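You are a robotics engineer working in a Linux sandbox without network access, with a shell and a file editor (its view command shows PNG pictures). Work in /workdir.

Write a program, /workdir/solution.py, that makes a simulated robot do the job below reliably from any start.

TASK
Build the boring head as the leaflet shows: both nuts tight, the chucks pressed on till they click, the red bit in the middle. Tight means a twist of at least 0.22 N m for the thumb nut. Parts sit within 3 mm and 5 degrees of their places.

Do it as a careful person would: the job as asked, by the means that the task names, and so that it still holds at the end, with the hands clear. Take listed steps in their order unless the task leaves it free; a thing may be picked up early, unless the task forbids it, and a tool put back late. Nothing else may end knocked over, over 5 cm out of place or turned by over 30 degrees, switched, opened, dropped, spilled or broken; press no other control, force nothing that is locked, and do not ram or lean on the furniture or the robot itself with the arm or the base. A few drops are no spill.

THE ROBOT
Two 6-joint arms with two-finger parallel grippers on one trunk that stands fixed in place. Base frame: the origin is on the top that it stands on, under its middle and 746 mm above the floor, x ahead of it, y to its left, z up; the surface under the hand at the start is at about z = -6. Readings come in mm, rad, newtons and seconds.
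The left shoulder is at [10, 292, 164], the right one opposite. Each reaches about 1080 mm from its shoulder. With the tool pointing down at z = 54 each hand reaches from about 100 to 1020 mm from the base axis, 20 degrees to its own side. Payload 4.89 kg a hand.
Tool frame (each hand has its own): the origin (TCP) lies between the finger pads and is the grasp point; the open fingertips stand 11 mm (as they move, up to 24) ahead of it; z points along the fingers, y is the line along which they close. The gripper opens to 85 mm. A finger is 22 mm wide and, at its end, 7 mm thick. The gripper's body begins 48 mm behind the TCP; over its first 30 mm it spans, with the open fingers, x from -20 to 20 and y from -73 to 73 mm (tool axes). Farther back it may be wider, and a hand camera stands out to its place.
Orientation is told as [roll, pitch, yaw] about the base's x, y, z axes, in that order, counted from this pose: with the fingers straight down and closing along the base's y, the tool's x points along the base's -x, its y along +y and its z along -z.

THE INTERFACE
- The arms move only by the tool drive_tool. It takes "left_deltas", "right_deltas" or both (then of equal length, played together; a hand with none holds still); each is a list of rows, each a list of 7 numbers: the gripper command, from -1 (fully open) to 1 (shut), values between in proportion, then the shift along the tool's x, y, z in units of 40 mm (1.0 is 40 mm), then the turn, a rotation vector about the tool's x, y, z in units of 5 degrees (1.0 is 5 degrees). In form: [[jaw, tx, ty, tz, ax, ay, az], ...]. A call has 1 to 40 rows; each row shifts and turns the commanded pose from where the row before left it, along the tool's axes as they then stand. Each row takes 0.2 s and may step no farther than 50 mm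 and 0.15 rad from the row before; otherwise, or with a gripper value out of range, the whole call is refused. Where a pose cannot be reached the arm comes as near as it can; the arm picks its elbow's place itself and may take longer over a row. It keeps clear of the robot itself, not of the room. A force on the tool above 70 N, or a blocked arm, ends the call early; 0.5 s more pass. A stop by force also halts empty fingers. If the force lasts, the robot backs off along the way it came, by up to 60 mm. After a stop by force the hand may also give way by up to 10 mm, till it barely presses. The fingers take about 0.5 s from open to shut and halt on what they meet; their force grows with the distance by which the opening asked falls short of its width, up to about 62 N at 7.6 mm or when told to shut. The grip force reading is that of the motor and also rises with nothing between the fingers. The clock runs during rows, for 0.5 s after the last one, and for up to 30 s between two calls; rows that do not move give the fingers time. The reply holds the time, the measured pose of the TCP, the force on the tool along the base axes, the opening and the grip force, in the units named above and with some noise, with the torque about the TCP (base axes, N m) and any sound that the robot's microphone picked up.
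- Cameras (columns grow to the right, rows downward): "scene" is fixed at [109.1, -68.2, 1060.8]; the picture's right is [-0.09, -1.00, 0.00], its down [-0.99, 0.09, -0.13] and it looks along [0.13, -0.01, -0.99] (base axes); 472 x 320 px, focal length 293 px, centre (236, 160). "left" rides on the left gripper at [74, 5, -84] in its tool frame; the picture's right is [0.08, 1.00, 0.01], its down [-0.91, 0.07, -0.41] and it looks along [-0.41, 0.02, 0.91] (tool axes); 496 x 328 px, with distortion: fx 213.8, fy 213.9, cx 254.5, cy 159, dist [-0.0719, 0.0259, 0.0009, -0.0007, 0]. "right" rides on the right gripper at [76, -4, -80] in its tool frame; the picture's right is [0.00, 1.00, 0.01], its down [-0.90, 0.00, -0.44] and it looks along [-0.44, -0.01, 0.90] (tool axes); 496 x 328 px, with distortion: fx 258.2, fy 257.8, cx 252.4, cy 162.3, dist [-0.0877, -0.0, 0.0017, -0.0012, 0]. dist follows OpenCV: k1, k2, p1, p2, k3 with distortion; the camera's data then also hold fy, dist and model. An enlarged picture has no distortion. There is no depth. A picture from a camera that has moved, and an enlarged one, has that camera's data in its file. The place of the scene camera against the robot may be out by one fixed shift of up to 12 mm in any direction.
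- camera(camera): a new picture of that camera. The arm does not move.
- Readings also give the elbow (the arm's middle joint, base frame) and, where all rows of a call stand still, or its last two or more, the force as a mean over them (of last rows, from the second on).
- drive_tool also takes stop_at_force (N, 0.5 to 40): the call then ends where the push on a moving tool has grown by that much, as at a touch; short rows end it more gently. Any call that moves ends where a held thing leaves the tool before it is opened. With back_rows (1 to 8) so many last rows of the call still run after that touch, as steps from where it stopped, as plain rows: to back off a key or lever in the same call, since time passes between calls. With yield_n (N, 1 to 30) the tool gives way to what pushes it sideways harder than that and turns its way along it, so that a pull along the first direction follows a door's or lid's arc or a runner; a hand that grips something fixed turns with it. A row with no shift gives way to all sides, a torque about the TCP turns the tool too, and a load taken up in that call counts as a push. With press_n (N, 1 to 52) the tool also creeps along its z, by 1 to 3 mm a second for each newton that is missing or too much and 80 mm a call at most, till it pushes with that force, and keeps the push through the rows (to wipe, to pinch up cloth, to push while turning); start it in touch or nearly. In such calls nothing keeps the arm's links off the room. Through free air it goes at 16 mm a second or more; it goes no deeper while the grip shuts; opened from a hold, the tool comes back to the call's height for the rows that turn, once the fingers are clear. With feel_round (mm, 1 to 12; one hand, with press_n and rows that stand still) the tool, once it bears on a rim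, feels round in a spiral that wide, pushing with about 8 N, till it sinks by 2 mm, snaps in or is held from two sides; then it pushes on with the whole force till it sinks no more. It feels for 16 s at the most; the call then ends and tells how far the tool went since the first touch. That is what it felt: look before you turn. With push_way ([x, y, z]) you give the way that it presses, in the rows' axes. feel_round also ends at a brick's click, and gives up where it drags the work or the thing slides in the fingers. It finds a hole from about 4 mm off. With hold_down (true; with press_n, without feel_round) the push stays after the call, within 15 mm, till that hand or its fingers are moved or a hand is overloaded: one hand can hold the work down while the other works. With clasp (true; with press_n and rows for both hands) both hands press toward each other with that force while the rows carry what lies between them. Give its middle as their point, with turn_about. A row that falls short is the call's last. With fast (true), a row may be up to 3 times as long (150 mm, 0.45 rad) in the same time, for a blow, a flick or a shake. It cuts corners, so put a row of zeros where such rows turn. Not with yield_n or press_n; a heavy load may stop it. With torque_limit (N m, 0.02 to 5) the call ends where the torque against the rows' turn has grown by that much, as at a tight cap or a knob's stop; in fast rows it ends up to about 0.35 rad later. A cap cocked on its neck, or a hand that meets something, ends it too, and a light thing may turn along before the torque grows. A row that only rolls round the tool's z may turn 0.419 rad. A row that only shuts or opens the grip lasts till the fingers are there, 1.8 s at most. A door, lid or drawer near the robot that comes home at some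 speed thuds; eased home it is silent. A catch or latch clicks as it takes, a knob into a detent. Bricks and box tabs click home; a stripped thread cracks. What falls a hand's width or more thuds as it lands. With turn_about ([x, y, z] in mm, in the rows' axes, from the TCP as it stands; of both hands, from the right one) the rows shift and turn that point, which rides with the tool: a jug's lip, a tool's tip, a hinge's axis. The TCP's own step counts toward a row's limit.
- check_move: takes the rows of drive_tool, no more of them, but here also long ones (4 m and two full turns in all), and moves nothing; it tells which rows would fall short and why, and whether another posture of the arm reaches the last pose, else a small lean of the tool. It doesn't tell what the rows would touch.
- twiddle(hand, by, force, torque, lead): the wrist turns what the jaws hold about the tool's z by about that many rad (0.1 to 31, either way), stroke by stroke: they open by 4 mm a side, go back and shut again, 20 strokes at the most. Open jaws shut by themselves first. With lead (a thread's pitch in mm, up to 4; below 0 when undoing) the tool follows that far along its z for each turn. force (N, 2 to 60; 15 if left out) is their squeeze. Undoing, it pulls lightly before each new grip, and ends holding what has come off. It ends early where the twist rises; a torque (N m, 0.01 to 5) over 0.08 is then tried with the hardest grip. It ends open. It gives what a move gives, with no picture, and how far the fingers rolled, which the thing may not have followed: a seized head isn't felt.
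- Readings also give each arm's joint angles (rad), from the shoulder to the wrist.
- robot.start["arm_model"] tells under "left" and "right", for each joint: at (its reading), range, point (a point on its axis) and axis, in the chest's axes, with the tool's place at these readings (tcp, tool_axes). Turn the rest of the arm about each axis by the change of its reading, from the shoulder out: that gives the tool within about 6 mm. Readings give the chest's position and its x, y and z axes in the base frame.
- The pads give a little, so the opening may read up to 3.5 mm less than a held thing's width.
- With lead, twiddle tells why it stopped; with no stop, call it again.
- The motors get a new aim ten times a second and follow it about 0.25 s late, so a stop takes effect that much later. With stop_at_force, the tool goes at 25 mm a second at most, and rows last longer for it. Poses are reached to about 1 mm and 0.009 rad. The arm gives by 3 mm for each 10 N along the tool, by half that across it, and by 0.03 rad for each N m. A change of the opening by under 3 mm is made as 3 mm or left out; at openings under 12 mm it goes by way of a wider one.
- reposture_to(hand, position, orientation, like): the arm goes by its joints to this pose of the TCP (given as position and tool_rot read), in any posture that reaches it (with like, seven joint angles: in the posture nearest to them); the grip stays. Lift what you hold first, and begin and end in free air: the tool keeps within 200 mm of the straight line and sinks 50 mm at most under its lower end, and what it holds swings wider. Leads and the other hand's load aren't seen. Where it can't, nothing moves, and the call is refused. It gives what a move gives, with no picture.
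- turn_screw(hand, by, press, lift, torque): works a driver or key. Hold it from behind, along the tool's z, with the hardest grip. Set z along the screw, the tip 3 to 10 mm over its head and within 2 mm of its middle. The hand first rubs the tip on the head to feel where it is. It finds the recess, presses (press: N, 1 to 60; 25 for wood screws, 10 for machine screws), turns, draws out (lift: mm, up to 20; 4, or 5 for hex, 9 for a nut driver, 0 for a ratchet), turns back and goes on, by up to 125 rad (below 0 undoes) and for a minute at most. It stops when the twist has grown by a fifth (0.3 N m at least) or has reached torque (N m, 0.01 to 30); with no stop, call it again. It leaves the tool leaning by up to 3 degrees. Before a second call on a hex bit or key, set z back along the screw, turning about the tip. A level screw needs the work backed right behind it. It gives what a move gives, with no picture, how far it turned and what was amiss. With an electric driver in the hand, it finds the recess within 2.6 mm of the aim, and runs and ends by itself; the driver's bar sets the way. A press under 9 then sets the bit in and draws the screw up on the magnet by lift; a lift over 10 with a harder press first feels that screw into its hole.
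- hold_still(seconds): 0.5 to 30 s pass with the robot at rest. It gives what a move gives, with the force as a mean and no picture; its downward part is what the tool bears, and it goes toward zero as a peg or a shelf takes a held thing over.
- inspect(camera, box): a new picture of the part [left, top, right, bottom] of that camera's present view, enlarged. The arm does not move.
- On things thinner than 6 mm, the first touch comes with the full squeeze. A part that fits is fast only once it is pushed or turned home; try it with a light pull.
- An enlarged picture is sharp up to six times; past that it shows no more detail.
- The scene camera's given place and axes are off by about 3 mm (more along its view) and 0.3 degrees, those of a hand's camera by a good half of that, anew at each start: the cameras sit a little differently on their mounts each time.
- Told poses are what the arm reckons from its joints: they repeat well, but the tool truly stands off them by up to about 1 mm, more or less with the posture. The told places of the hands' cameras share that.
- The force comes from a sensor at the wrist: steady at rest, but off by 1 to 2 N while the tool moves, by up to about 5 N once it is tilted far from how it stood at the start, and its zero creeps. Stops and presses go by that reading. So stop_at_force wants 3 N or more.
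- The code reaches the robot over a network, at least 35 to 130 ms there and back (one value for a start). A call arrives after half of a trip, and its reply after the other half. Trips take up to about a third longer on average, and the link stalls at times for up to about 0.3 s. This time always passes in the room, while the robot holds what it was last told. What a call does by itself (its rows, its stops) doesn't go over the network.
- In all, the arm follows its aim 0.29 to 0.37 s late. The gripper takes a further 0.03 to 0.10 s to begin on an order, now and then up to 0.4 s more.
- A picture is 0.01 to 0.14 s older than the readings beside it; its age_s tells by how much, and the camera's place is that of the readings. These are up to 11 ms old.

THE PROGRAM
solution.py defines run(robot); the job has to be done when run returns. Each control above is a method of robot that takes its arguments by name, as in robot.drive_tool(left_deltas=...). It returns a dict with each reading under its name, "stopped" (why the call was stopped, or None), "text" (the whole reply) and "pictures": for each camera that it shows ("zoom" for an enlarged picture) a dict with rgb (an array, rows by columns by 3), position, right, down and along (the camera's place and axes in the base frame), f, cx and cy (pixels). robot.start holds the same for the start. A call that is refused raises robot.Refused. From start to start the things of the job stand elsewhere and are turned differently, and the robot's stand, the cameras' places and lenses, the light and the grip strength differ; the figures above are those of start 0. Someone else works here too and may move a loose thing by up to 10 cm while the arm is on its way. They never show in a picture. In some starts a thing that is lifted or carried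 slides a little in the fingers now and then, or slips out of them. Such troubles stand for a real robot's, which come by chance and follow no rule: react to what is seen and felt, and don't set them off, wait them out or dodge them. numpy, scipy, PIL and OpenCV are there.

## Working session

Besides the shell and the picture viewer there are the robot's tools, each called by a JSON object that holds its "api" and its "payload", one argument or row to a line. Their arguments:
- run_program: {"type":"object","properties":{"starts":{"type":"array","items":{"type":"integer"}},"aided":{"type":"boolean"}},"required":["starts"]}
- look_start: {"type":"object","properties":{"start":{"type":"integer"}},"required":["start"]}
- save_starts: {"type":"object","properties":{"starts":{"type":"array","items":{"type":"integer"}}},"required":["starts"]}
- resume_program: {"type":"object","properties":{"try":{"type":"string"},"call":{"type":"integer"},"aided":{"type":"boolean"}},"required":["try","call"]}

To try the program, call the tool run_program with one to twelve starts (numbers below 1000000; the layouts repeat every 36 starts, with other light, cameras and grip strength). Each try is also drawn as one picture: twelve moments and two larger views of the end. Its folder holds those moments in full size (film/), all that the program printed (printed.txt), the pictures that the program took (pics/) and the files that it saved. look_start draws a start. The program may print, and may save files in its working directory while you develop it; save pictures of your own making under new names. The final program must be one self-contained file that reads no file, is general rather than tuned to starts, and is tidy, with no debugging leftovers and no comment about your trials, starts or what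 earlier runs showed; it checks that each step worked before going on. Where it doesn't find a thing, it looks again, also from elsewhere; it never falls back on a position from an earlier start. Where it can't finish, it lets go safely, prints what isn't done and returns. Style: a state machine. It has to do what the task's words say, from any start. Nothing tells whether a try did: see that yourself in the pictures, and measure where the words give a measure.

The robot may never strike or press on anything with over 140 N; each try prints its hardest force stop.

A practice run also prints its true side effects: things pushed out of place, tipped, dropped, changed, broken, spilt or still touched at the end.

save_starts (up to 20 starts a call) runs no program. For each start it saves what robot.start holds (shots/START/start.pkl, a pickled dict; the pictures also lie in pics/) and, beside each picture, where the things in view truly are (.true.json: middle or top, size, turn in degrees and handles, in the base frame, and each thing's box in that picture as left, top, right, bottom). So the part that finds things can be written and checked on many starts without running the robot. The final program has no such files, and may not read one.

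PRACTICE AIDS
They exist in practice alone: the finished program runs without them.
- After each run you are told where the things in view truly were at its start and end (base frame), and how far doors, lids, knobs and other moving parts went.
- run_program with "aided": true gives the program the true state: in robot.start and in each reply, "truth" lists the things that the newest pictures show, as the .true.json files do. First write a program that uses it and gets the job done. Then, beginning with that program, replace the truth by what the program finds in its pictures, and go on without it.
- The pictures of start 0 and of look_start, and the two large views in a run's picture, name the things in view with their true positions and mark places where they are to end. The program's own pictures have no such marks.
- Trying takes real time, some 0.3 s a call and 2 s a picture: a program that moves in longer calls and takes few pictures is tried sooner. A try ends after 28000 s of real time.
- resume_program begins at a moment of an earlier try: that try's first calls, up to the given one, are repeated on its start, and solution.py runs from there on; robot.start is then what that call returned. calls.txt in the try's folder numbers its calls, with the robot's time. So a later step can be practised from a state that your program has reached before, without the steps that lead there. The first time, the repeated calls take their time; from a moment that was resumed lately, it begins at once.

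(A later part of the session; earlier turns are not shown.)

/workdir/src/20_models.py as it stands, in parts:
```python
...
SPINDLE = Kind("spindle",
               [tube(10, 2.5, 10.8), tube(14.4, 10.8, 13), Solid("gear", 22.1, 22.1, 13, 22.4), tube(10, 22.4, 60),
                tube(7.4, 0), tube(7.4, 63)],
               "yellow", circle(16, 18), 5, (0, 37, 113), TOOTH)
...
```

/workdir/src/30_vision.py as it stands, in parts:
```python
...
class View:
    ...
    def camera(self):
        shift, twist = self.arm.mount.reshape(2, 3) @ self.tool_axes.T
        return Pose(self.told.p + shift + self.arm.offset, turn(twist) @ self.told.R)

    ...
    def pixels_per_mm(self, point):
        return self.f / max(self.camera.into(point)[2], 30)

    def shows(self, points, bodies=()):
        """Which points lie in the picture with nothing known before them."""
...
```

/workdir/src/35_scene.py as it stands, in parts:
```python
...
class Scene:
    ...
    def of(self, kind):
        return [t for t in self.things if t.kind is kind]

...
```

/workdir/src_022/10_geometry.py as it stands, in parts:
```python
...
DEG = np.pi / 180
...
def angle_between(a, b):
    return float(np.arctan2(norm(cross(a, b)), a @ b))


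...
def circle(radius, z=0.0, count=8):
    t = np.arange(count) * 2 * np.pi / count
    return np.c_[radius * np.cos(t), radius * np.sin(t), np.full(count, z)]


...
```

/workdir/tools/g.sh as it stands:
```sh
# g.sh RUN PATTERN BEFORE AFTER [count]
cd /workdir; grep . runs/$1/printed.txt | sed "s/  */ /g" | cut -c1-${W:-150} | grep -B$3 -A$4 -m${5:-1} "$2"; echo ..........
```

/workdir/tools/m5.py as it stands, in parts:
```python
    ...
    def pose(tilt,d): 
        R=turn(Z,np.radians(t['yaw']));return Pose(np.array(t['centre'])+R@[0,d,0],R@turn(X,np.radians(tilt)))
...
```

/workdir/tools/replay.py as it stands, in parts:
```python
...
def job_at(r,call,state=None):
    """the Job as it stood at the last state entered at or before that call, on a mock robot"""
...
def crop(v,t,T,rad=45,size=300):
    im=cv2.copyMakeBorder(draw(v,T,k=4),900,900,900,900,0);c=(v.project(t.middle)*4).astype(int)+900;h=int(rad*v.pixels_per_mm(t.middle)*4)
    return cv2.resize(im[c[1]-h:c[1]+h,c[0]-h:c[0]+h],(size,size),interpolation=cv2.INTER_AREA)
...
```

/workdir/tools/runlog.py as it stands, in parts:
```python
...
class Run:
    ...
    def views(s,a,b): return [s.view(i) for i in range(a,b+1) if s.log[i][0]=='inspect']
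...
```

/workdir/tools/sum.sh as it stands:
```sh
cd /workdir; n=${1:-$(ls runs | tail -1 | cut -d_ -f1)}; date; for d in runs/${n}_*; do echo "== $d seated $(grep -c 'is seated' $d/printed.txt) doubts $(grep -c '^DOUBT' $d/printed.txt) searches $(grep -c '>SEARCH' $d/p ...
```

{"api": "run_program", "payload": {
  "starts": [18,54,51,37,38,39,41,42,44,46,50,52],
  "aided": true
}}

```text
start 18: the program ran to its end; ended at 1371 s after 907 calls; force stops 0; side effects: none; picture: runs/023_start18/film.png
truly, at the start (base frame, mm): ball bearing middle [462.0, 96.0, 0.0], turned -21.0 degrees; geared spindle middle [462.0, 96.0, 27.0], turned 114.0 degrees; ball bearing middle [220.0, 78.0, 0.0], turned 101.0 degrees; geared spindle middle [462.0, 7.0, 26.0], turned 40.0 degrees; ball bearing middle [471.0, 203.0, 0.0], turned 66.0 degrees; geared spindle middle [239.0, 182.0, 26.0], turned 154.0 degrees; black dowel bit middle [251.0, -278.0, 34.0], turned -104.0 degrees; red dowel bit middle [231.0, -358.0, 34.0], turned -104.0 degrees; black dowel bit middle [241.0, -318.0, 34.0], turned -104.0 degrees; gear cover middle [369.0, -53.0, 9.0], turned -108.0 degrees; quick chuck middle [444.0, -131.0, 4.0], turned -176.0 degrees; quick chuck middle [459.0, -71.0, 4.0], turned 93.0 degrees; quick chuck middle [76.0, -146.0, 4.0], turned -120.0 degrees; thumb nut middle [185.0, 335.0, 2.0], turned -151.0 degrees; thumb nut middle [416.0, -208.0, 2.0], turned 107.0 degrees; head leaflet middle [613.0, -5.0, 118.0], turned -104.0 degrees
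truly, at the end (base frame, mm): ball bearing middle [427.0, 102.0, 0.0], turned -19.0 degrees; geared spindle middle [427.0, 102.0, 27.0], turned 116.0 degrees; ball bearing middle [261.0, -34.0, 24.0], turned 55.0 degrees; geared spindle middle [175.0, 80.0, 26.0], turned 4.0 degrees; ball bearing middle [272.0, 5.0, 24.0], turned 21.0 degrees; geared spindle middle [280.0, 207.0, 26.0], turned 161.0 degrees; black dowel bit middle [251.0, -278.0, 34.0], turned -104.0 degrees; red dowel bit middle [231.0, -358.0, 34.0], turned -104.0 degrees; black dowel bit middle [241.0, -318.0, 34.0], turned -104.0 degrees; gear cover middle [369.0, -53.0, 9.0], turned -108.0 degrees; thick washer middle [275.0, -184.0, 23.0], turned -104.0 degrees; thick washer middle [264.0, -228.0, 23.0], turned -104.0 degrees; quick chuck middle [444.0, -131.0, 4.0], turned -176.0 degrees; quick chuck middle [459.0, -71.0, 4.0], turned 93.0 degrees; quick chuck middle [76.0, -146.0, 4.0], turned -120.0 degrees; thumb nut middle [185.0, 335.0, 2.0], turned -151.0 degrees

start 54: the program ran to its end; ended at 1252 s after 977 calls; force stops 0; side effects: none; picture: runs/023_start54/film.png
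truly, at the start (base frame, mm): ball bearing middle [463.0, 96.0, 0.0], turned -21.0 degrees; geared spindle middle [463.0, 96.0, 27.0], turned 114.0 degrees; ball bearing middle [220.0, 78.0, 0.0], turned 101.0 degrees; geared spindle middle [462.0, 7.0, 26.0], turned 40.0 degrees; ball bearing middle [471.0, 203.0, 0.0], turned 66.0 degrees; geared spindle middle [239.0, 182.0, 26.0], turned 154.0 degrees; red dowel bit middle [231.0, -358.0, 34.0], turned -104.0 degrees; black dowel bit middle [241.0, -318.0, 34.0], turned -104.0 degrees; gear cover middle [369.0, -53.0, 9.0], turned -108.0 degrees; thick washer middle [275.0, -184.0, 23.0], turned -104.0 degrees; thick washer middle [264.0, -228.0, 23.0], turned -104.0 degrees; quick chuck middle [444.0, -131.0, 4.0], turned -176.0 degrees; quick chuck middle [459.0, -72.0, 4.0], turned 93.0 degrees; quick chuck middle [76.0, -145.0, 4.0], turned -120.0 degrees; thumb nut middle [185.0, 335.0, 2.0], turned -151.0 degrees; thumb nut middle [416.0, -208.0, 2.0], turned 107.0 degrees
truly, at the end (base frame, mm): ball bearing middle [426.0, 102.0, 0.0], turned -19.0 degrees; geared spindle middle [427.0, 102.0, 27.0], turned 117.0 degrees; ball bearing middle [272.0, 6.0, 24.0], turned 32.0 degrees; geared spindle middle [174.0, 81.0, 26.0], turned 79.0 degrees; ball bearing middle [262.0, -34.0, 24.0], turned 37.0 degrees; geared spindle middle [280.0, 207.0, 26.0], turned 162.0 degrees; black dowel bit middle [251.0, -278.0, 34.0], turned -104.0 degrees; red dowel bit middle [231.0, -358.0, 34.0], turned -104.0 degrees; black dowel bit middle [241.0, -318.0, 34.0], turned -104.0 degrees; gear cover middle [369.0, -53.0, 9.0], turned -108.0 degrees; thick washer middle [275.0, -184.0, 23.0], turned -104.0 degrees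; thick washer middle [264.0, -228.0, 23.0], turned -104.0 degrees; quick chuck middle [444.0, -131.0, 4.0], turned -176.0 degrees; quick chuck middle [459.0, -72.0, 4.0], turned 93.0 degrees; quick chuck middle [76.0, -145.0, 4.0], turned -120.0 degrees; thumb nut middle [185.0, 335.0, 2.0], turned -151.0 degrees

start 51: the program ran to its end; ended at 1716 s after 826 calls; force stops 0; side effects: none; picture: runs/023_start51/film.png
truly, at the start (base frame, mm): ball bearing middle [218.0, 2.0, 5.0], turned -173.0 degrees; geared spindle middle [392.0, 26.0, 30.0], turned -3.0 degrees; ball bearing middle [120.0, -118.0, 5.0], turned -126.0 degrees; geared spindle middle [135.0, 38.0, 30.0], turned -116.0 degrees; ball bearing middle [195.0, 93.0, 5.0], turned 94.0 degrees; geared spindle middle [202.0, 252.0, 30.0], turned 155.0 degrees; black dowel bit middle [339.0, -347.0, 37.0], turned -90.0 degrees; red dowel bit middle [339.0, -425.0, 37.0], turned -90.0 degrees; black dowel bit middle [339.0, -386.0, 37.0], turned -90.0 degrees; gear cover middle [444.0, -166.0, 13.0], turned 102.0 degrees; thick washer middle [334.0, -253.0, 27.0], turned -87.0 degrees; thick washer middle [340.0, -310.0, 24.0], turned -85.0 degrees; quick chuck middle [479.0, 245.0, 9.0], turned -18.0 degrees; quick chuck middle [103.0, -257.0, 9.0], turned -6.0 degrees; quick chuck middle [182.0, -424.0, 9.0], turned 115.0 degrees; thumb nut middle [182.0, -268.0, 7.0], turned 69.0 degrees
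truly, at the end (base frame, mm): geared spindle middle [289.0, -106.0, 54.0], turned -12.0 degrees; black dowel bit middle [289.0, -106.0, 123.0], turned -91.0 degrees; red dowel bit middle [289.0, -67.0, 123.0], turned -75.0 degrees; black dowel bit middle [289.0, -28.0, 123.0], turned -15.0 degrees; gear cover middle [290.0, -67.0, 43.0], turned 90.0 degrees; quick chuck middle [289.0, -106.0, 86.0], turned 60.0 degrees; quick chuck middle [289.0, -67.0, 86.0], turned 127.0 degrees; quick chuck middle [289.0, -28.0, 86.0], turned 153.0 degrees; thumb nut middle [289.0, 19.0, 69.0], turned -176.0 degrees; thumb nut middle [289.0, -153.0, 69.0], turned 143.0 degrees

start 37: the program ran to its end; ended at 1788 s after 837 calls; force stops 0; side effects: none; picture: runs/023_start37/film.png
truly, at the start (base frame, mm): ball bearing middle [415.0, -121.0, 4.0], turned -107.0 degrees; geared spindle middle [153.0, 254.0, 31.0], turned 16.0 degrees; ball bearing middle [106.0, 295.0, 4.0], turned 0.0 degrees; geared spindle middle [349.0, 281.0, 15.0], turned 43.0 degrees; ball bearing middle [259.0, 457.0, 4.0], turned 41.0 degrees; geared spindle middle [187.0, -34.0, 31.0], turned -25.0 degrees; red dowel bit middle [386.0, -348.0, 39.0], turned -79.0 degrees; black dowel bit middle [378.0, -305.0, 39.0], turned -79.0 degrees; gear cover middle [394.0, 44.0, 14.0], turned 82.0 degrees; thick washer middle [353.0, -167.0, 28.0], turned -72.0 degrees; thick washer middle [359.0, -210.0, 29.0], turned -79.0 degrees; quick chuck middle [274.0, -233.0, 8.0], turned 82.0 degrees; quick chuck middle [510.0, -218.0, 8.0], turned -142.0 degrees; thumb nut middle [140.0, 189.0, 6.0], turned -156.0 degrees; thumb nut middle [442.0, -164.0, 6.0], turned 55.0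 degrees; head leaflet middle [627.0, 88.0, 130.0], turned -79.0 degrees
truly, at the end (base frame, mm): ball bearing middle [274.0, -40.0, 30.0], turned -133.0 degrees; geared spindle middle [257.0, 45.0, 58.0], turned 116.0 degrees; black dowel bit middle [274.0, -40.0, 134.0], turned -67.0 degrees; red dowel bit middle [266.0, 3.0, 134.0], turned -68.0 degrees; black dowel bit middle [257.0, 45.0, 134.0], turned -37.0 degrees; gear cover middle [265.0, 3.0, 46.0], turned 102.0 degrees; thick washer middle [284.0, -91.0, 64.0], turned 112.0 degrees; quick chuck middle [274.0, -40.0, 93.0], turned -71.0 degrees; quick chuck middle [265.0, 3.0, 93.0], turned 79.0 degrees; quick chuck middle [257.0, 45.0, 93.0], turned 120.0 degrees; thumb nut middle [284.0, -91.0, 75.0], turned -67.0 degrees; thumb nut middle [246.0, 95.0, 75.0], turned -67.0 degrees

start 38: the program ran to its end; ended at 1475 s after 735 calls; force stops 0; side effects: none; picture: runs/023_start38/film.png
truly, at the start (base frame, mm): ball bearing middle [225.0, 50.0, -2.0], turned 20.0 degrees; geared spindle middle [492.0, 395.0, 22.0], turned 82.0 degrees; ball bearing middle [416.0, -88.0, -2.0], turned -43.0 degrees; geared spindle middle [110.0, 131.0, 22.0], turned 152.0 degrees; ball bearing middle [417.0, 413.0, -2.0], turned 137.0 degrees; geared spindle middle [125.0, 201.0, 22.0], turned -87.0 degrees; gear cover middle [523.0, 152.0, 7.0], turned 59.0 degrees; thick washer middle [325.0, -220.0, 20.0], turned -99.0 degrees; quick chuck middle [230.0, 196.0, 2.0], turned 167.0 degrees; quick chuck middle [399.0, 47.0, 2.0], turned -6.0 degrees; quick chuck middle [490.0, -152.0, 2.0], turned -67.0 degrees; thumb nut middle [245.0, 273.0, 0.0], turned -67.0 degrees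; thumb nut middle [399.0, -23.0, 0.0], turned -154.0 degrees; head leaflet middle [674.0, -67.0, 116.0], turned -102.0 degrees
truly, at the end (base frame, mm): geared spindle middle [319.0, 54.0, 46.0], turned 70.0 degrees; ball bearing middle [307.0, -20.0, 21.0], turned -22.0 degrees; ball bearing middle [319.0, 54.0, 21.0], turned 127.0 degrees; black dowel bit middle [307.0, -21.0, 113.0], turned -34.0 degrees; red dowel bit middle [313.0, 17.0, 113.0], turned -78.0 degrees; black dowel bit middle [319.0, 55.0, 113.0], turned -35.0 degrees; gear cover middle [313.0, 18.0, 35.0], turned 81.0 degrees; quick chuck middle [319.0, 54.0, 77.0], turned -167.0 degrees; quick chuck middle [307.0, -20.0, 77.0], turned -62.0 degrees; quick chuck middle [313.0, 17.0, 77.0], turned 104.0 degrees; thumb nut middle [326.0, 99.0, 61.0], turned 47.0 degrees; thumb nut middle [299.0, -65.0, 61.0], turned 5.0 degrees

start 39: the program ran to its end; ended at 1894 s after 908 calls; force stops 0; side effects: none; picture: runs/023_start39/film.png
truly, at the start (base frame, mm): ball bearing middle [119.0, -40.0, 1.0], turned 82.0 degrees; geared spindle middle [119.0, 140.0, 25.0], turned -59.0 degrees; ball bearing middle [495.0, 78.0, 1.0], turned -82.0 degrees; geared spindle middle [511.0, 203.0, 25.0], turned -1.0 degrees; ball bearing middle [192.0, 102.0, 1.0], turned 140.0 degrees; geared spindle middle [200.0, 162.0, 25.0], turned -16.0 degrees; black dowel bit middle [336.0, -352.0, 33.0], turned -95.0 degrees; red dowel bit middle [340.0, -314.0, 33.0], turned -95.0 degrees; black dowel bit middle [343.0, -276.0, 33.0], turned -95.0 degrees; gear cover middle [443.0, -168.0, 10.0], turned -116.0 degrees; thick washer middle [353.0, -190.0, 23.0], turned -97.0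 degrees; thick washer middle [348.0, -229.0, 23.0], turned -95.0 degrees; quick chuck middle [208.0, -157.0, 5.0], turned 143.0 degrees; quick chuck middle [273.0, -139.0, 5.0], turned 131.0 degrees; quick chuck middle [379.0, -508.0, 5.0], turned 167.0 degrees; thumb nut middle [121.0, 57.0, 3.0], turned 129.0 degrees
truly, at the end (base frame, mm): ball bearing middle [316.0, -32.0, 24.0], turned -87.0 degrees; geared spindle middle [323.0, 44.0, 49.0], turned -40.0 degrees; black dowel bit middle [323.0, 44.0, 116.0], turned -28.0 degrees; red dowel bit middle [319.0, 7.0, 116.0], turned -10.0 degrees; black dowel bit middle [316.0, -31.0, 116.0], turned -25.0 degrees; gear cover middle [319.0, 7.0, 38.0], turned -96.0 degrees; thick washer middle [312.0, -76.0, 54.0], turned -59.0 degrees; thick washer middle [326.0, 90.0, 54.0], turned -100.0 degrees; quick chuck middle [319.0, 7.0, 80.0], turned -179.0 degrees; quick chuck middle [316.0, -31.0, 80.0], turned 115.0 degrees; quick chuck middle [323.0, 44.0, 80.0], turned 46.0 degrees; thumb nut middle [327.0, 90.0, 64.0], turned -89.0 degrees; thumb nut middle [312.0, -77.0, 64.0], turned -73.0 degrees

start 41: the program ran to its end; ended at 1742 s after 857 calls; force stops 0; side effects: none; picture: runs/023_start41/film.png
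truly, at the start (base frame, mm): ball bearing middle [103.0, 289.0, -1.0], turned 72.0 degrees; geared spindle middle [214.0, 252.0, 26.0], turned -94.0 degrees; geared spindle middle [159.0, 157.0, 26.0], turned -138.0 degrees; geared spindle middle [445.0, 164.0, 26.0], turned 29.0 degrees; gear cover middle [443.0, -80.0, 8.0], turned 136.0 degrees; quick chuck middle [412.0, -265.0, 3.0], turned -50.0 degrees; quick chuck middle [186.0, -267.0, 3.0], turned 160.0 degrees; quick chuck middle [265.0, -334.0, 3.0], turned 62.0 degrees; thumb nut middle [186.0, 47.0, 1.0], turned 66.0 degrees; thumb nut middle [168.0, -154.0, 1.0], turned 134.0 degrees; head leaflet middle [659.0, -15.0, 121.0], turned -93.0 degrees
truly, at the end (base frame, mm): geared spindle middle [290.0, -33.0, 53.0], turned 43.0 degrees; red dowel bit middle [290.0, -33.0, 130.0], turned -22.0 degrees; black dowel bit middle [292.0, 10.0, 130.0], turned -82.0 degrees; gear cover middle [289.0, -34.0, 41.0], turned 87.0 degrees; quick chuck middle [290.0, -33.0, 89.0], turned 125.0 degrees; quick chuck middle [292.0, 10.0, 89.0], turned -115.0 degrees; thumb nut middle [284.0, -129.0, 70.0], turned -75.0 degrees; thumb nut middle [295.0, 61.0, 70.0], turned 29.0 degrees

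start 42: the program ran to its end; ended at 2193 s after 1070 calls; force stops 0; side effects: none; picture: runs/023_start42/film.png
truly, at the start (base frame, mm): ball bearing middle [189.0, 147.0, 5.0], turned 13.0 degrees; geared spindle middle [204.0, 270.0, 30.0], turned -144.0 degrees; ball bearing middle [89.0, -36.0, 5.0], turned -71.0 degrees; geared spindle middle [421.0, 209.0, 30.0], turned 154.0 degrees; geared spindle middle [34.0, 184.0, 30.0], turned 101.0 degrees; black dowel bit middle [271.0, -247.0, 38.0], turned -96.0 degrees; red dowel bit middle [264.0, -324.0, 38.0], turned -96.0 degrees; black dowel bit middle [268.0, -285.0, 38.0], turned -96.0 degrees; gear cover middle [386.0, 13.0, 14.0], turned -94.0 degrees; thick washer middle [285.0, -153.0, 28.0], turned -96.0 degrees; thick washer middle [276.0, -198.0, 28.0], turned -96.0 degrees; quick chuck middle [442.0, 317.0, 9.0], turned -110.0 degrees; quick chuck middle [31.0, 120.0, 9.0], turned 117.0 degrees; quick chuck middle [155.0, -233.0, 9.0], turned 2.0 degrees; thumb nut middle [149.0, 77.0, 7.0], turned -171.0 degrees; thumb nut middle [230.0, -126.0, 7.0], turned -34.0 degrees
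truly, at the end (base frame, mm): geared spindle middle [249.0, 37.0, 55.0], turned 152.0 degrees; black dowel bit middle [246.0, -2.0, 124.0], turned -72.0 degrees; red dowel bit middle [250.0, 37.0, 124.0], turned -58.0 degrees; black dowel bit middle [253.0, 76.0, 124.0], turned 3.0 degrees; gear cover middle [249.0, 37.0, 43.0], turned -96.0 degrees; quick chuck middle [253.0, 76.0, 87.0], turned -13.0 degrees; quick chuck middle [246.0, -2.0, 87.0], turned -96.0 degrees; quick chuck middle [249.0, 37.0, 87.0], turned 3.0 degrees; thumb nut middle [241.0, -49.0, 70.0], turned 36.0 degrees; thumb nut middle [258.0, 122.0, 70.0], turned -155.0 degrees

start 44: the program ran to its end; ended at 2016 s after 958 calls; force stops 0; side effects: none; picture: runs/023_start44/film.png
truly, at the start (base frame, mm): ball bearing middle [400.0, -34.0, -2.0], turned 120.0 degrees; geared spindle middle [206.0, 300.0, 24.0], turned 4.0 degrees; ball bearing middle [220.0, 115.0, -2.0], turned -142.0 degrees; geared spindle middle [97.0, 146.0, 24.0], turned 17.0 degrees; ball bearing middle [201.0, 191.0, -2.0], turned 108.0 degrees; geared spindle middle [341.0, 51.0, 24.0], turned 67.0 degrees; black dowel bit middle [321.0, -336.0, 32.0], turned -93.0 degrees; gear cover middle [452.0, 178.0, 7.0], turned 83.0 degrees; thick washer middle [330.0, -161.0, 21.0], turned -92.0 degrees; thick washer middle [328.0, -202.0, 22.0], turned -93.0 degrees; quick chuck middle [144.0, -150.0, 2.0], turned 72.0 degrees; quick chuck middle [419.0, -259.0, 2.0], turned -47.0 degrees; quick chuck middle [168.0, 58.0, 2.0], turned -71.0 degrees; thumb nut middle [490.0, -59.0, 0.0], turned -33.0 degrees; thumb nut middle [193.0, 375.0, 0.0], turned -32.0 degrees; head leaflet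 middle [656.0, -8.0, 122.0], turned -93.0 degrees
truly, at the end (base frame, mm): ball bearing middle [287.0, -12.0, 23.0], turned 86.0 degrees; black dowel bit middle [286.0, -13.0, 123.0], turned -79.0 degrees; red dowel bit middle [289.0, 29.0, 123.0], turned -5.0 degrees; black dowel bit middle [290.0, 70.0, 123.0], turned -80.0 degrees; gear cover middle [289.0, 28.0, 38.0], turned 87.0 degrees; quick chuck middle [289.0, 28.0, 84.0], turned 169.0 degrees; quick chuck middle [290.0, 70.0, 84.0], turned -140.0 degrees; quick chuck middle [287.0, -13.0, 84.0], turned -174.0 degrees; thumb nut middle [284.0, -62.0, 66.0], turned -111.0 degrees; thumb nut middle [292.0, 119.0, 66.0], turned -166.0 degrees

start 46: the program ran to its end; ended at 1739 s after 862 calls; force stops 0; side effects: none; picture: runs/023_start46/film.png
truly, at the start (base frame, mm): ball bearing middle [334.0, 224.0, 1.0], turned 24.0 degrees; geared spindle middle [387.0, 375.0, 27.0], turned -95.0 degrees; ball bearing middle [242.0, -195.0, 1.0], turned -50.0 degrees; geared spindle middle [187.0, 298.0, 27.0], turned 20.0 degrees; ball bearing middle [186.0, 204.0, 1.0], turned 78.0 degrees; geared spindle middle [124.0, 71.0, 27.0], turned 87.0 degrees; black dowel bit middle [367.0, -238.0, 35.0], turned -77.0 degrees; red dowel bit middle [376.0, -278.0, 35.0], turned -77.0 degrees; black dowel bit middle [386.0, -318.0, 35.0], turned -77.0 degrees; gear cover middle [380.0, -5.0, 10.0], turned -96.0 degrees; thick washer middle [345.0, -142.0, 25.0], turned -77.0 degrees; thick washer middle [356.0, -188.0, 25.0], turned -77.0 degrees; quick chuck middle [468.0, 2.0, 5.0], turned -30.0 degrees; quick chuck middle [76.0, 36.0, 5.0], turned -88.0 degrees; quick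 chuck middle [452.0, -139.0, 5.0], turned -44.0 degrees; thumb nut middle [134.0, 190.0, 3.0], turned -150.0 degrees
truly, at the end (base frame, mm): ball bearing middle [247.0, 64.0, 26.0], turned -23.0 degrees; geared spindle middle [247.0, 64.0, 53.0], turned -110.0 degrees; black dowel bit middle [265.0, -16.0, 126.0], turned -64.0 degrees; red dowel bit middle [256.0, 24.0, 126.0], turned -4.0 degrees; black dowel bit middle [247.0, 64.0, 126.0], turned 41.0 degrees; gear cover middle [256.0, 24.0, 41.0], turned -77.0 degrees; thick washer middle [276.0, -64.0, 59.0], turned -93.0 degrees; quick chuck middle [256.0, 24.0, 86.0], turned 109.0 degrees; quick chuck middle [265.0, -16.0, 86.0], turned 144.0 degrees; quick chuck middle [247.0, 64.0, 86.0], turned 116.0 degrees; thumb nut middle [276.0, -64.0, 69.0], turned 153.0 degrees; thumb nut middle [235.0, 113.0, 69.0], turned -72.0 degrees

start 50: the program ran to its end; ended at 1930 s after 879 calls; force stops 0; side effects: none; picture: runs/023_start50/film.png
truly, at the start (base frame, mm): ball bearing middle [6.0, 266.0, 0.0], turned 11.0 degrees; geared spindle middle [325.0, 335.0, 21.0], turned -7.0 degrees; ball bearing middle [424.0, -88.0, 0.0], turned 105.0 degrees; geared spindle middle [185.0, 127.0, 26.0], turned 168.0 degrees; ball bearing middle [387.0, 241.0, 0.0], turned 137.0 degrees; geared spindle middle [4.0, 107.0, 26.0], turned -85.0 degrees; black dowel bit middle [402.0, -320.0, 33.0], turned -77.0 degrees; red dowel bit middle [384.0, -243.0, 33.0], turned -77.0 degrees; black dowel bit middle [393.0, -281.0, 33.0], turned -77.0 degrees; gear cover middle [374.0, 78.0, 9.0], turned -102.0 degrees; thick washer middle [371.0, -149.0, 23.0], turned -71.0 degrees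; thick washer middle [373.0, -194.0, 23.0], turned -77.0 degrees; quick chuck middle [227.0, -122.0, 4.0], turned -174.0 degrees; quick chuck middle [98.0, -58.0, 4.0], turned -24.0 degrees; quick chuck middle [344.0, -255.0, 4.0], turned 97.0 degrees; thumb nut middle [479.0, -49.0, 2.0], turned -134.0 degrees
truly, at the end (base frame, mm): ball bearing middle [282.0, -19.0, 24.0], turned 85.0 degrees; ball bearing middle [273.0, 19.0, 24.0], turned 73.0 degrees; black dowel bit middle [264.0, 58.0, 120.0], turned -50.0 degrees; red dowel bit middle [273.0, 19.0, 120.0], turned -49.0 degrees; black dowel bit middle [282.0, -19.0, 120.0], turned -4.0 degrees; gear cover middle [273.0, 19.0, 39.0], turned -77.0 degrees; quick chuck middle [273.0, 19.0, 83.0], turned -46.0 degrees; quick chuck middle [282.0, -19.0, 83.0], turned 73.0 degrees; quick chuck middle [264.0, 58.0, 83.0], turned 170.0 degrees; thumb nut middle [253.0, 104.0, 66.0], turned 77.0 degrees; thumb nut middle [292.0, -66.0, 66.0], turned 67.0 degrees

start 52: the program ran to its end; ended at 1793 s after 833 calls; force stops 0; side effects: none; picture: runs/023_start52/film.png
truly, at the start (base frame, mm): ball bearing middle [453.0, 260.0, -2.0], turned -123.0 degrees; geared spindle middle [293.0, 412.0, 23.0], turned -110.0 degrees; ball bearing middle [129.0, 309.0, -2.0], turned -16.0 degrees; geared spindle middle [267.0, 217.0, 23.0], turned 67.0 degrees; ball bearing middle [190.0, 136.0, -2.0], turned -122.0 degrees; geared spindle middle [96.0, -36.0, 23.0], turned -66.0 degrees; black dowel bit middle [272.0, -287.0, 31.0], turned -100.0 degrees; red dowel bit middle [258.0, -365.0, 31.0], turned -100.0 degrees; black dowel bit middle [265.0, -326.0, 31.0], turned -100.0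 degrees; gear cover middle [359.0, -20.0, 7.0], turned 89.0 degrees; thick washer middle [289.0, -194.0, 21.0], turned -100.0 degrees; thick washer middle [279.0, -251.0, 17.0], turned -97.0 degrees; quick chuck middle [361.0, -227.0, 2.0], turned -110.0 degrees; quick chuck middle [418.0, 147.0, 2.0], turned -98.0 degrees; thumb nut middle [99.0, -200.0, 0.0], turned 54.0 degrees; thumb nut middle [175.0, -123.0, 0.0], turned 76.0 degrees
truly, at the end (base frame, mm): ball bearing middle [272.0, -2.0, 22.0], turned 151.0 degrees; geared spindle middle [280.0, 37.0, 48.0], turned -110.0 degrees; black dowel bit middle [266.0, -41.0, 118.0], turned -80.0 degrees; red dowel bit middle [273.0, -2.0, 118.0], turned -95.0 degrees; black dowel bit middle [280.0, 37.0, 118.0], turned -95.0 degrees; gear cover middle [273.0, -3.0, 37.0], turned 80.0 degrees; thick washer middle [258.0, -89.0, 54.0], turned -97.0 degrees; quick chuck middle [273.0, -2.0, 81.0], turned 56.0 degrees; quick chuck middle [266.0, -42.0, 81.0], turned -160.0 degrees; quick chuck middle [280.0, 37.0, 81.0], turned 72.0 degrees; thumb nut middle [288.0, 84.0, 64.0], turned 41.0 degrees; thumb nut middle [257.0, -89.0, 64.0], turned 27.0 degrees
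```

```bash
cd /workdir && export OMP_NUM_THREADS=1 OPENBLAS_NUM_THREADS=1 && sh tools/sum.sh 023; cat > /tmp/v18.py <<'EOF'
exec(open('/workdir/tools/replay.py').read())
r=Run('023_start18')
V=r.views(100,560);j=job_at(r,200)
ims=[]
for t in j.scene.of(SPINDLE):
    c=[(angle_between(v.camera.p-t.pose.p,Z)/DEG,v) for v in V if v.shows(t.pose.p+circle(20),j.scene.large).all()]
    c.sort(key=lambda e:-e[0]);c=c[:8:2]
    print(t.middle,[(round(a),v.i,round(v.pixels_per_mm(t.middle),1)) for a,v in c])
    ims.append(np.hstack([crop(v,t,[],45) for a,v in c]))
cv2.imwrite('/tmp/a.png',np.vstack(ims))
EOF
python3 /tmp/v18.py; grep -n "PICK\|LAY_DOWN" runs/023_start18/printed.txt
```

```text
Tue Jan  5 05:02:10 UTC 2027
== runs/023_start18 seated 2 doubts 1 searches 122 END sim 1370s real 2155s cpu 455s
1 SystemError: dev limit
== runs/023_start37 seated 17 doubts 0 searches 0 END sim 1788s real 2695s cpu 322s
== runs/023_start38 seated 17 doubts 0 searches 2 END sim 1475s real 1949s cpu 209s
== runs/023_start39 seated 17 doubts 0 searches 4 END sim 1894s real 2863s cpu 418s
1 PICK: the spindle has slipped from the fingers
== runs/023_start41 seated 17 doubts 1 searches 1 END sim 1742s real 2628s cpu 325s
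1 PICK: the fingers shut to 0.0 mm, which is not the bearing's width
== runs/023_start42 seated 17 doubts 6 searches 12 END sim 2193s real 3109s cpu 489s
1 PICK: the spindle has slipped from the fingers
1 APPROACH: the left hand has no way to take the spindle
1 LAY_DOWN: the chuck has slipped from the fingers
== runs/023_start44 seated 17 doubts 3 searches 4 END sim 2016s real 2849s cpu 476s
1 PICK: the bearing has slipped from the fingers
1 PICK: the spindle has slipped from the fingers
3 PICK: the chuck has slipped from the fingers
== runs/023_start46 seated 17 doubts 1 searches 1 END sim 1739s real 2657s cpu 332s
1 PICK: the fingers shut to 0.0 mm, which is not the bearing's width
1 FASTEN: the spindle does not go home
== runs/023_start50 seated 17 doubts 3 searches 3 END sim 1930s real 2912s cpu 418s
1 INSERT: the bearing has slipped from the fingers
1 PICK: the fingers shut to 0.0 mm, which is not the chuck's width
1 LAY_DOWN: the chuck has slipped from the fingers
== runs/023_start51 seated 17 doubts 1 searches 5 END sim 1716s real 2638s cpu 311s
1 PICK: the fingers shut to 0.0 mm, which is not the bearing's width
== runs/023_start52 seated 17 doubts 0 searches 1 END sim 1793s real 2775s cpu 381s
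== runs/023_start54 seated 2 doubts 4 searches 126 END sim 1251s real 1761s cpu 307s
1 SystemError: dev limit
[460.64   6.05  27.33] [(44, 540, np.float64(1.6)), (40, 508, np.float64(1.7)), (29, 382, np.float64(2.3)), (28, 472, np.float64(1.6))]
[238.35 182.46  25.84] [(36, 438, np.float64(1.7)), (24, 554, np.float64(1.6)), (23, 357, np.float64(2.8)), (18, 354, np.float64(2.3))]
[461.88  96.03  27.08] [(35, 539, np.float64(1.7)), (35, 433, np.float64(1.8)), (30, 500, np.float64(1.6)), (29, 494, np.float64(1.7))]
76:402s #262 >PICK r bearing
98:455s #297 >PICK l bearing
122:519s #331 >PICK l spindle
124:527s #336 >LAY_DOWN l spindle
138:571s #359 >PICK l spindle
140:579s #364 >LAY_DOWN l spindle
154:623s #387 >PICK l spindle
156:630s #392 >LAY_DOWN l spindle
```

View /tmp/a.png

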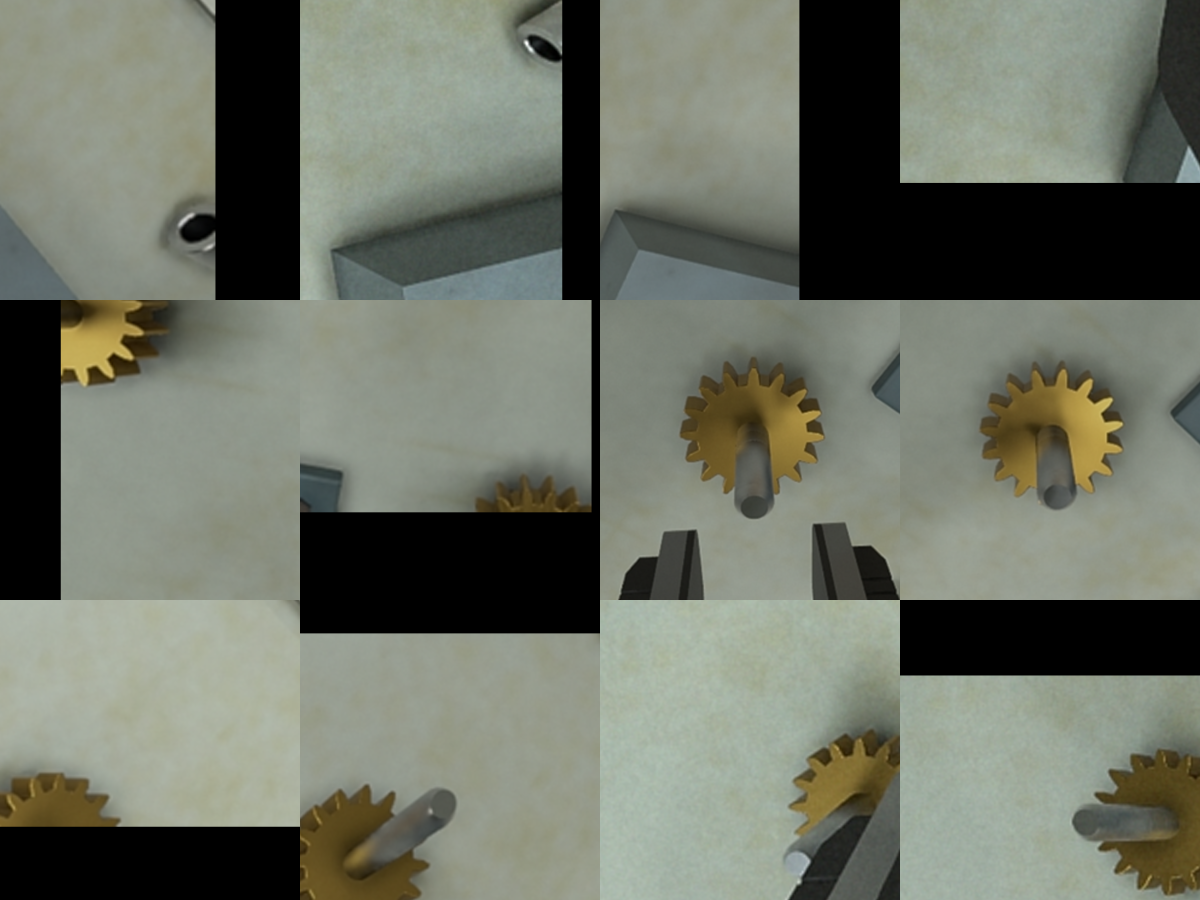

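```bash
cd /workdir && W=170 sh tools/g.sh 023_start46 'does not go home' 26 22; cat exp/y3.py; cat exp/lib0.py | head -30
```

```text
 checked TRUE[ 0.2 -0.1 0.6] t0
564s #358 >EXAMINE l spindle
 plans 16 0.5s 1.5 (10, 30, 0, 0) o24 True
 plans 16 0.5s 1.6 (10, 30, 0, 0) o24 True
 confirm spindle 0.73 [387.2 375.2 28.1] t0 y6 moved [-0.3 0.6 0.8] TRUE[-0.2 -0.2 -1.1] t0
573s #364 >APPROACH l spindle
 plans 16 0.5s 1.2 (10, 30, 0, 0) o24 True
 confirm spindle 0.74 [387.2 375.2 28.1] t0 y6 moved [ 0. -0. 0.] TRUE[-0.2 -0.2 -1.1] t0
 plans 16 0.4s 1.1 (10, 30, 0, 0) o24 True
 PLAN 1 (10, 30, 0, 0) o24 lean0 skew0
580s #369 >PICK l spindle
 #370 dr stop_5 p[386.8 375.6 50.9] F[0 0 0] o24.5 
587s #374 >INSERT l spindle
 #378 dr stop_7 p[247.3 64.6 76.7] F[0 0 0] o10.4 TOUCH 
 #379 dr press22 p[247.3 64.5 76.7] F[ 0 -1 21] o10.4 
 foot-home spindle [ 0.6 -0.2 1.4]
602s #381 >FASTEN l spindle
 #385 dr stop_4 p[246.5 64.1 68. ] F[0 0 0] o23.6 TOUCH 
 #387 dr press52 p[246.8 63.8 68.8] F[ 1 -4 52] o10.4 
 touch +1.94
 #393 dr stop_4 p[246.9 63.8 68.1] F[0 0 1] o23.6 TOUCH 
 #395 dr press52 p[246.8 64.2 68.5] F[ 1 -2 51] o10.1 
 touch +1.64
 #401 dr stop_4 p[247.4 63.2 68. ] F[0 0 1] o23.6 TOUCH 
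 #403 dr press52 p[246.6 63.7 68.7] F[ 0 2 53] o10.4 
 touch +1.84
FASTEN: the spindle does not go home
649s #405 >RECOVER l spindle
652s #408 >EXAMINE l spindle
 plans 16 0.5s 1.2 (10, 30, 0, 0) o24 True
 plans 16 0.6s 1.5 (10, 30, 0, 0) o24 True
 confirm spindle 0.72 [246.6 63.9 53.6] t0 y-9 moved [ 0. -0.5 -4. ] TRUE[ 0.4 0.1 -0.6] t0
666s #416 >FASTEN r spindle
 #420 dr stop_4 p[246.8 64.6 68. ] F[0 0 1] o23.9 TOUCH 
 #422 dr press52 p[246.5 64.1 68.3] F[ 3 0 48] o10.1 
 touch +1.24
 #428 dr stop_4 p[247.1 64.8 68. ] F[0 0 1] o23.6 TOUCH 
 #430 dr press52 p[247.1 64. 68.5] F[ 3 2 50] o10.1 
 touch +1.44
 #436 dr stop_4 p[248. 64.4 67.9] F[0 0 1] o23.6 TOUCH 
 #438 dr press52 p[248. 63.9 68.6] F[ 0 1 49] o10.1 
 touch +1.54
713s #440 >CHECK r spindle
 fit check spindle 0.75 [246.6 64.2 53.5] t0 y-9 moved [-0. -0.2 1. ]
The spindle at +41 mm is seated.
 checked TRUE[ 0.4 -0.4 0.6] t0
715s #443 >EXAMINE r cover
 plans 6 0.2s 1.6 (56, 8, 0, 0) o72 True
 plans 6 0.2s 1.6 (56, 8, 0, 0) o72 True
..........

def run(robot):
    rec = _Rec(robot)
    a = Arm(rec, 'left', 1); a.asked = 0
    P0 = a.pose
    def tr():
        t = rec.log[-1][2].get('truth') or []
        t = [x for x in (t['things'] if isinstance(t, dict) else t) if x['name'] in ('geared spindle', 'ball bearing') and norm(np.array(x['centre'])[:2] - a.pose.p[:2]) < 10]
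        print('      t', rec.t, 'tool tilt', round(angle_between(a.pose.z, -Z) / DEG, 1), 'T', (np.array(rec.log[-1][2]['left_ft_torque'])*1000), [(x['centre'], x['tilt']) for x in t])
    def twist(deg, n):
        axis = Pose(a.pose.p)
        return [axis * Pose(R=turn(Z, deg * DEG * np.sin(t))) * axis.inv() * a.pose for t in np.linspace(0, 2 * np.pi, n + 1)[1:]]
    try:
        rec.camera(camera='left'); rec.camera(camera='scene')
        a.move(Pose([*P0.p[:2], 107], P0.R))
        for k in range(9):
            a.drive([Pose([*P0.p[:2], 106 - 0.6 * k], P0.R)] * 3); print(a.pose.p, rec.log[-1][2]['left_ft_force'], a.stopped)
            if a.stopped: break
        a.move(P0)
        for k in range(3):
            a.feel(P0.shifted(-31 * Z), step=3); tr()
            a.press(52, yield_n=2); tr()
            a.move(P0)
    except Exception:
        traceback.print_exc(file=sys.stdout)
    print('\n' * 3000)
import time, pickle
import numpy as np, cv2
from scipy.spatial.transform import Rotation as Rot
np.set_printoptions(precision=2,suppress=True,linewidth=200)
R0=np.diag([-1.,1,-1])
def rz(a): return Rot.from_rotvec([0,0,a]).as_matrix()
def ry(a): return Rot.from_rotvec([0,a,0]).as_matrix()
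def rx(a): return Rot.from_rotvec([a,0,0]).as_matrix()
def down(yaw,pitch=0): return rz(np.radians(yaw))@ry(np.radians(pitch))@R0
class Arm:
    def __init__(s,robot,hand):
        s.robot=robot;s.hand=hand;s.note(robot.start);s.jaw=1-2*min(85,s.open)/85
        if hand in robot.start['pictures']: p=robot.start['pictures'][hand]
        else: p=robot.camera(camera=hand)['pictures'][hand]
        s.cp=s.R.T@(p['position']-s.p); s.cR=s.R.T@np.array([p['right'],p['down'],p['along']]).T; s.K=p
    def note(s,r):
        h=s.hand;s.r=r
        s.p=np.array(r[h+'_position']);s.R=Rot.from_euler('xyz',r[h+'_tool_rot']).as_matrix()@R0
        s.F=np.array(r[h+'_ft_force']);s.T=np.array(r[h+'_ft_torque']);s.open=r[h+'_opening'];s.q=np.array(r[h+'_joint angles'])
        return r
    def rows(s,p,R,step=45,ang=.14):
        rv=Rot.from_matrix(s.R.T@R).as_rotvec()
        n=int(max(1,np.ceil(np.linalg.norm(p-s.p)/step),np.ceil(np.linalg.norm(rv)/ang)))
        return [[s.jaw,*((s.R@Rot.from_rotvec(rv*i/n).as_matrix()).T@(p-s.p)/n/40),*(rv/n/np.radians(5))] for i in range(n)]
    def drive(s,rows,**k):
        rows=[[float(v) for v in r] for r in rows]
        for i in range(0,len(rows),40):
            r=s.note(s.robot.drive_tool(**{s.hand+'_deltas':rows[i:i+40]},**k))
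        return r
    def go(s,p=None,R=None,w=None,step=45,ang=.14,v=True,**k):
```

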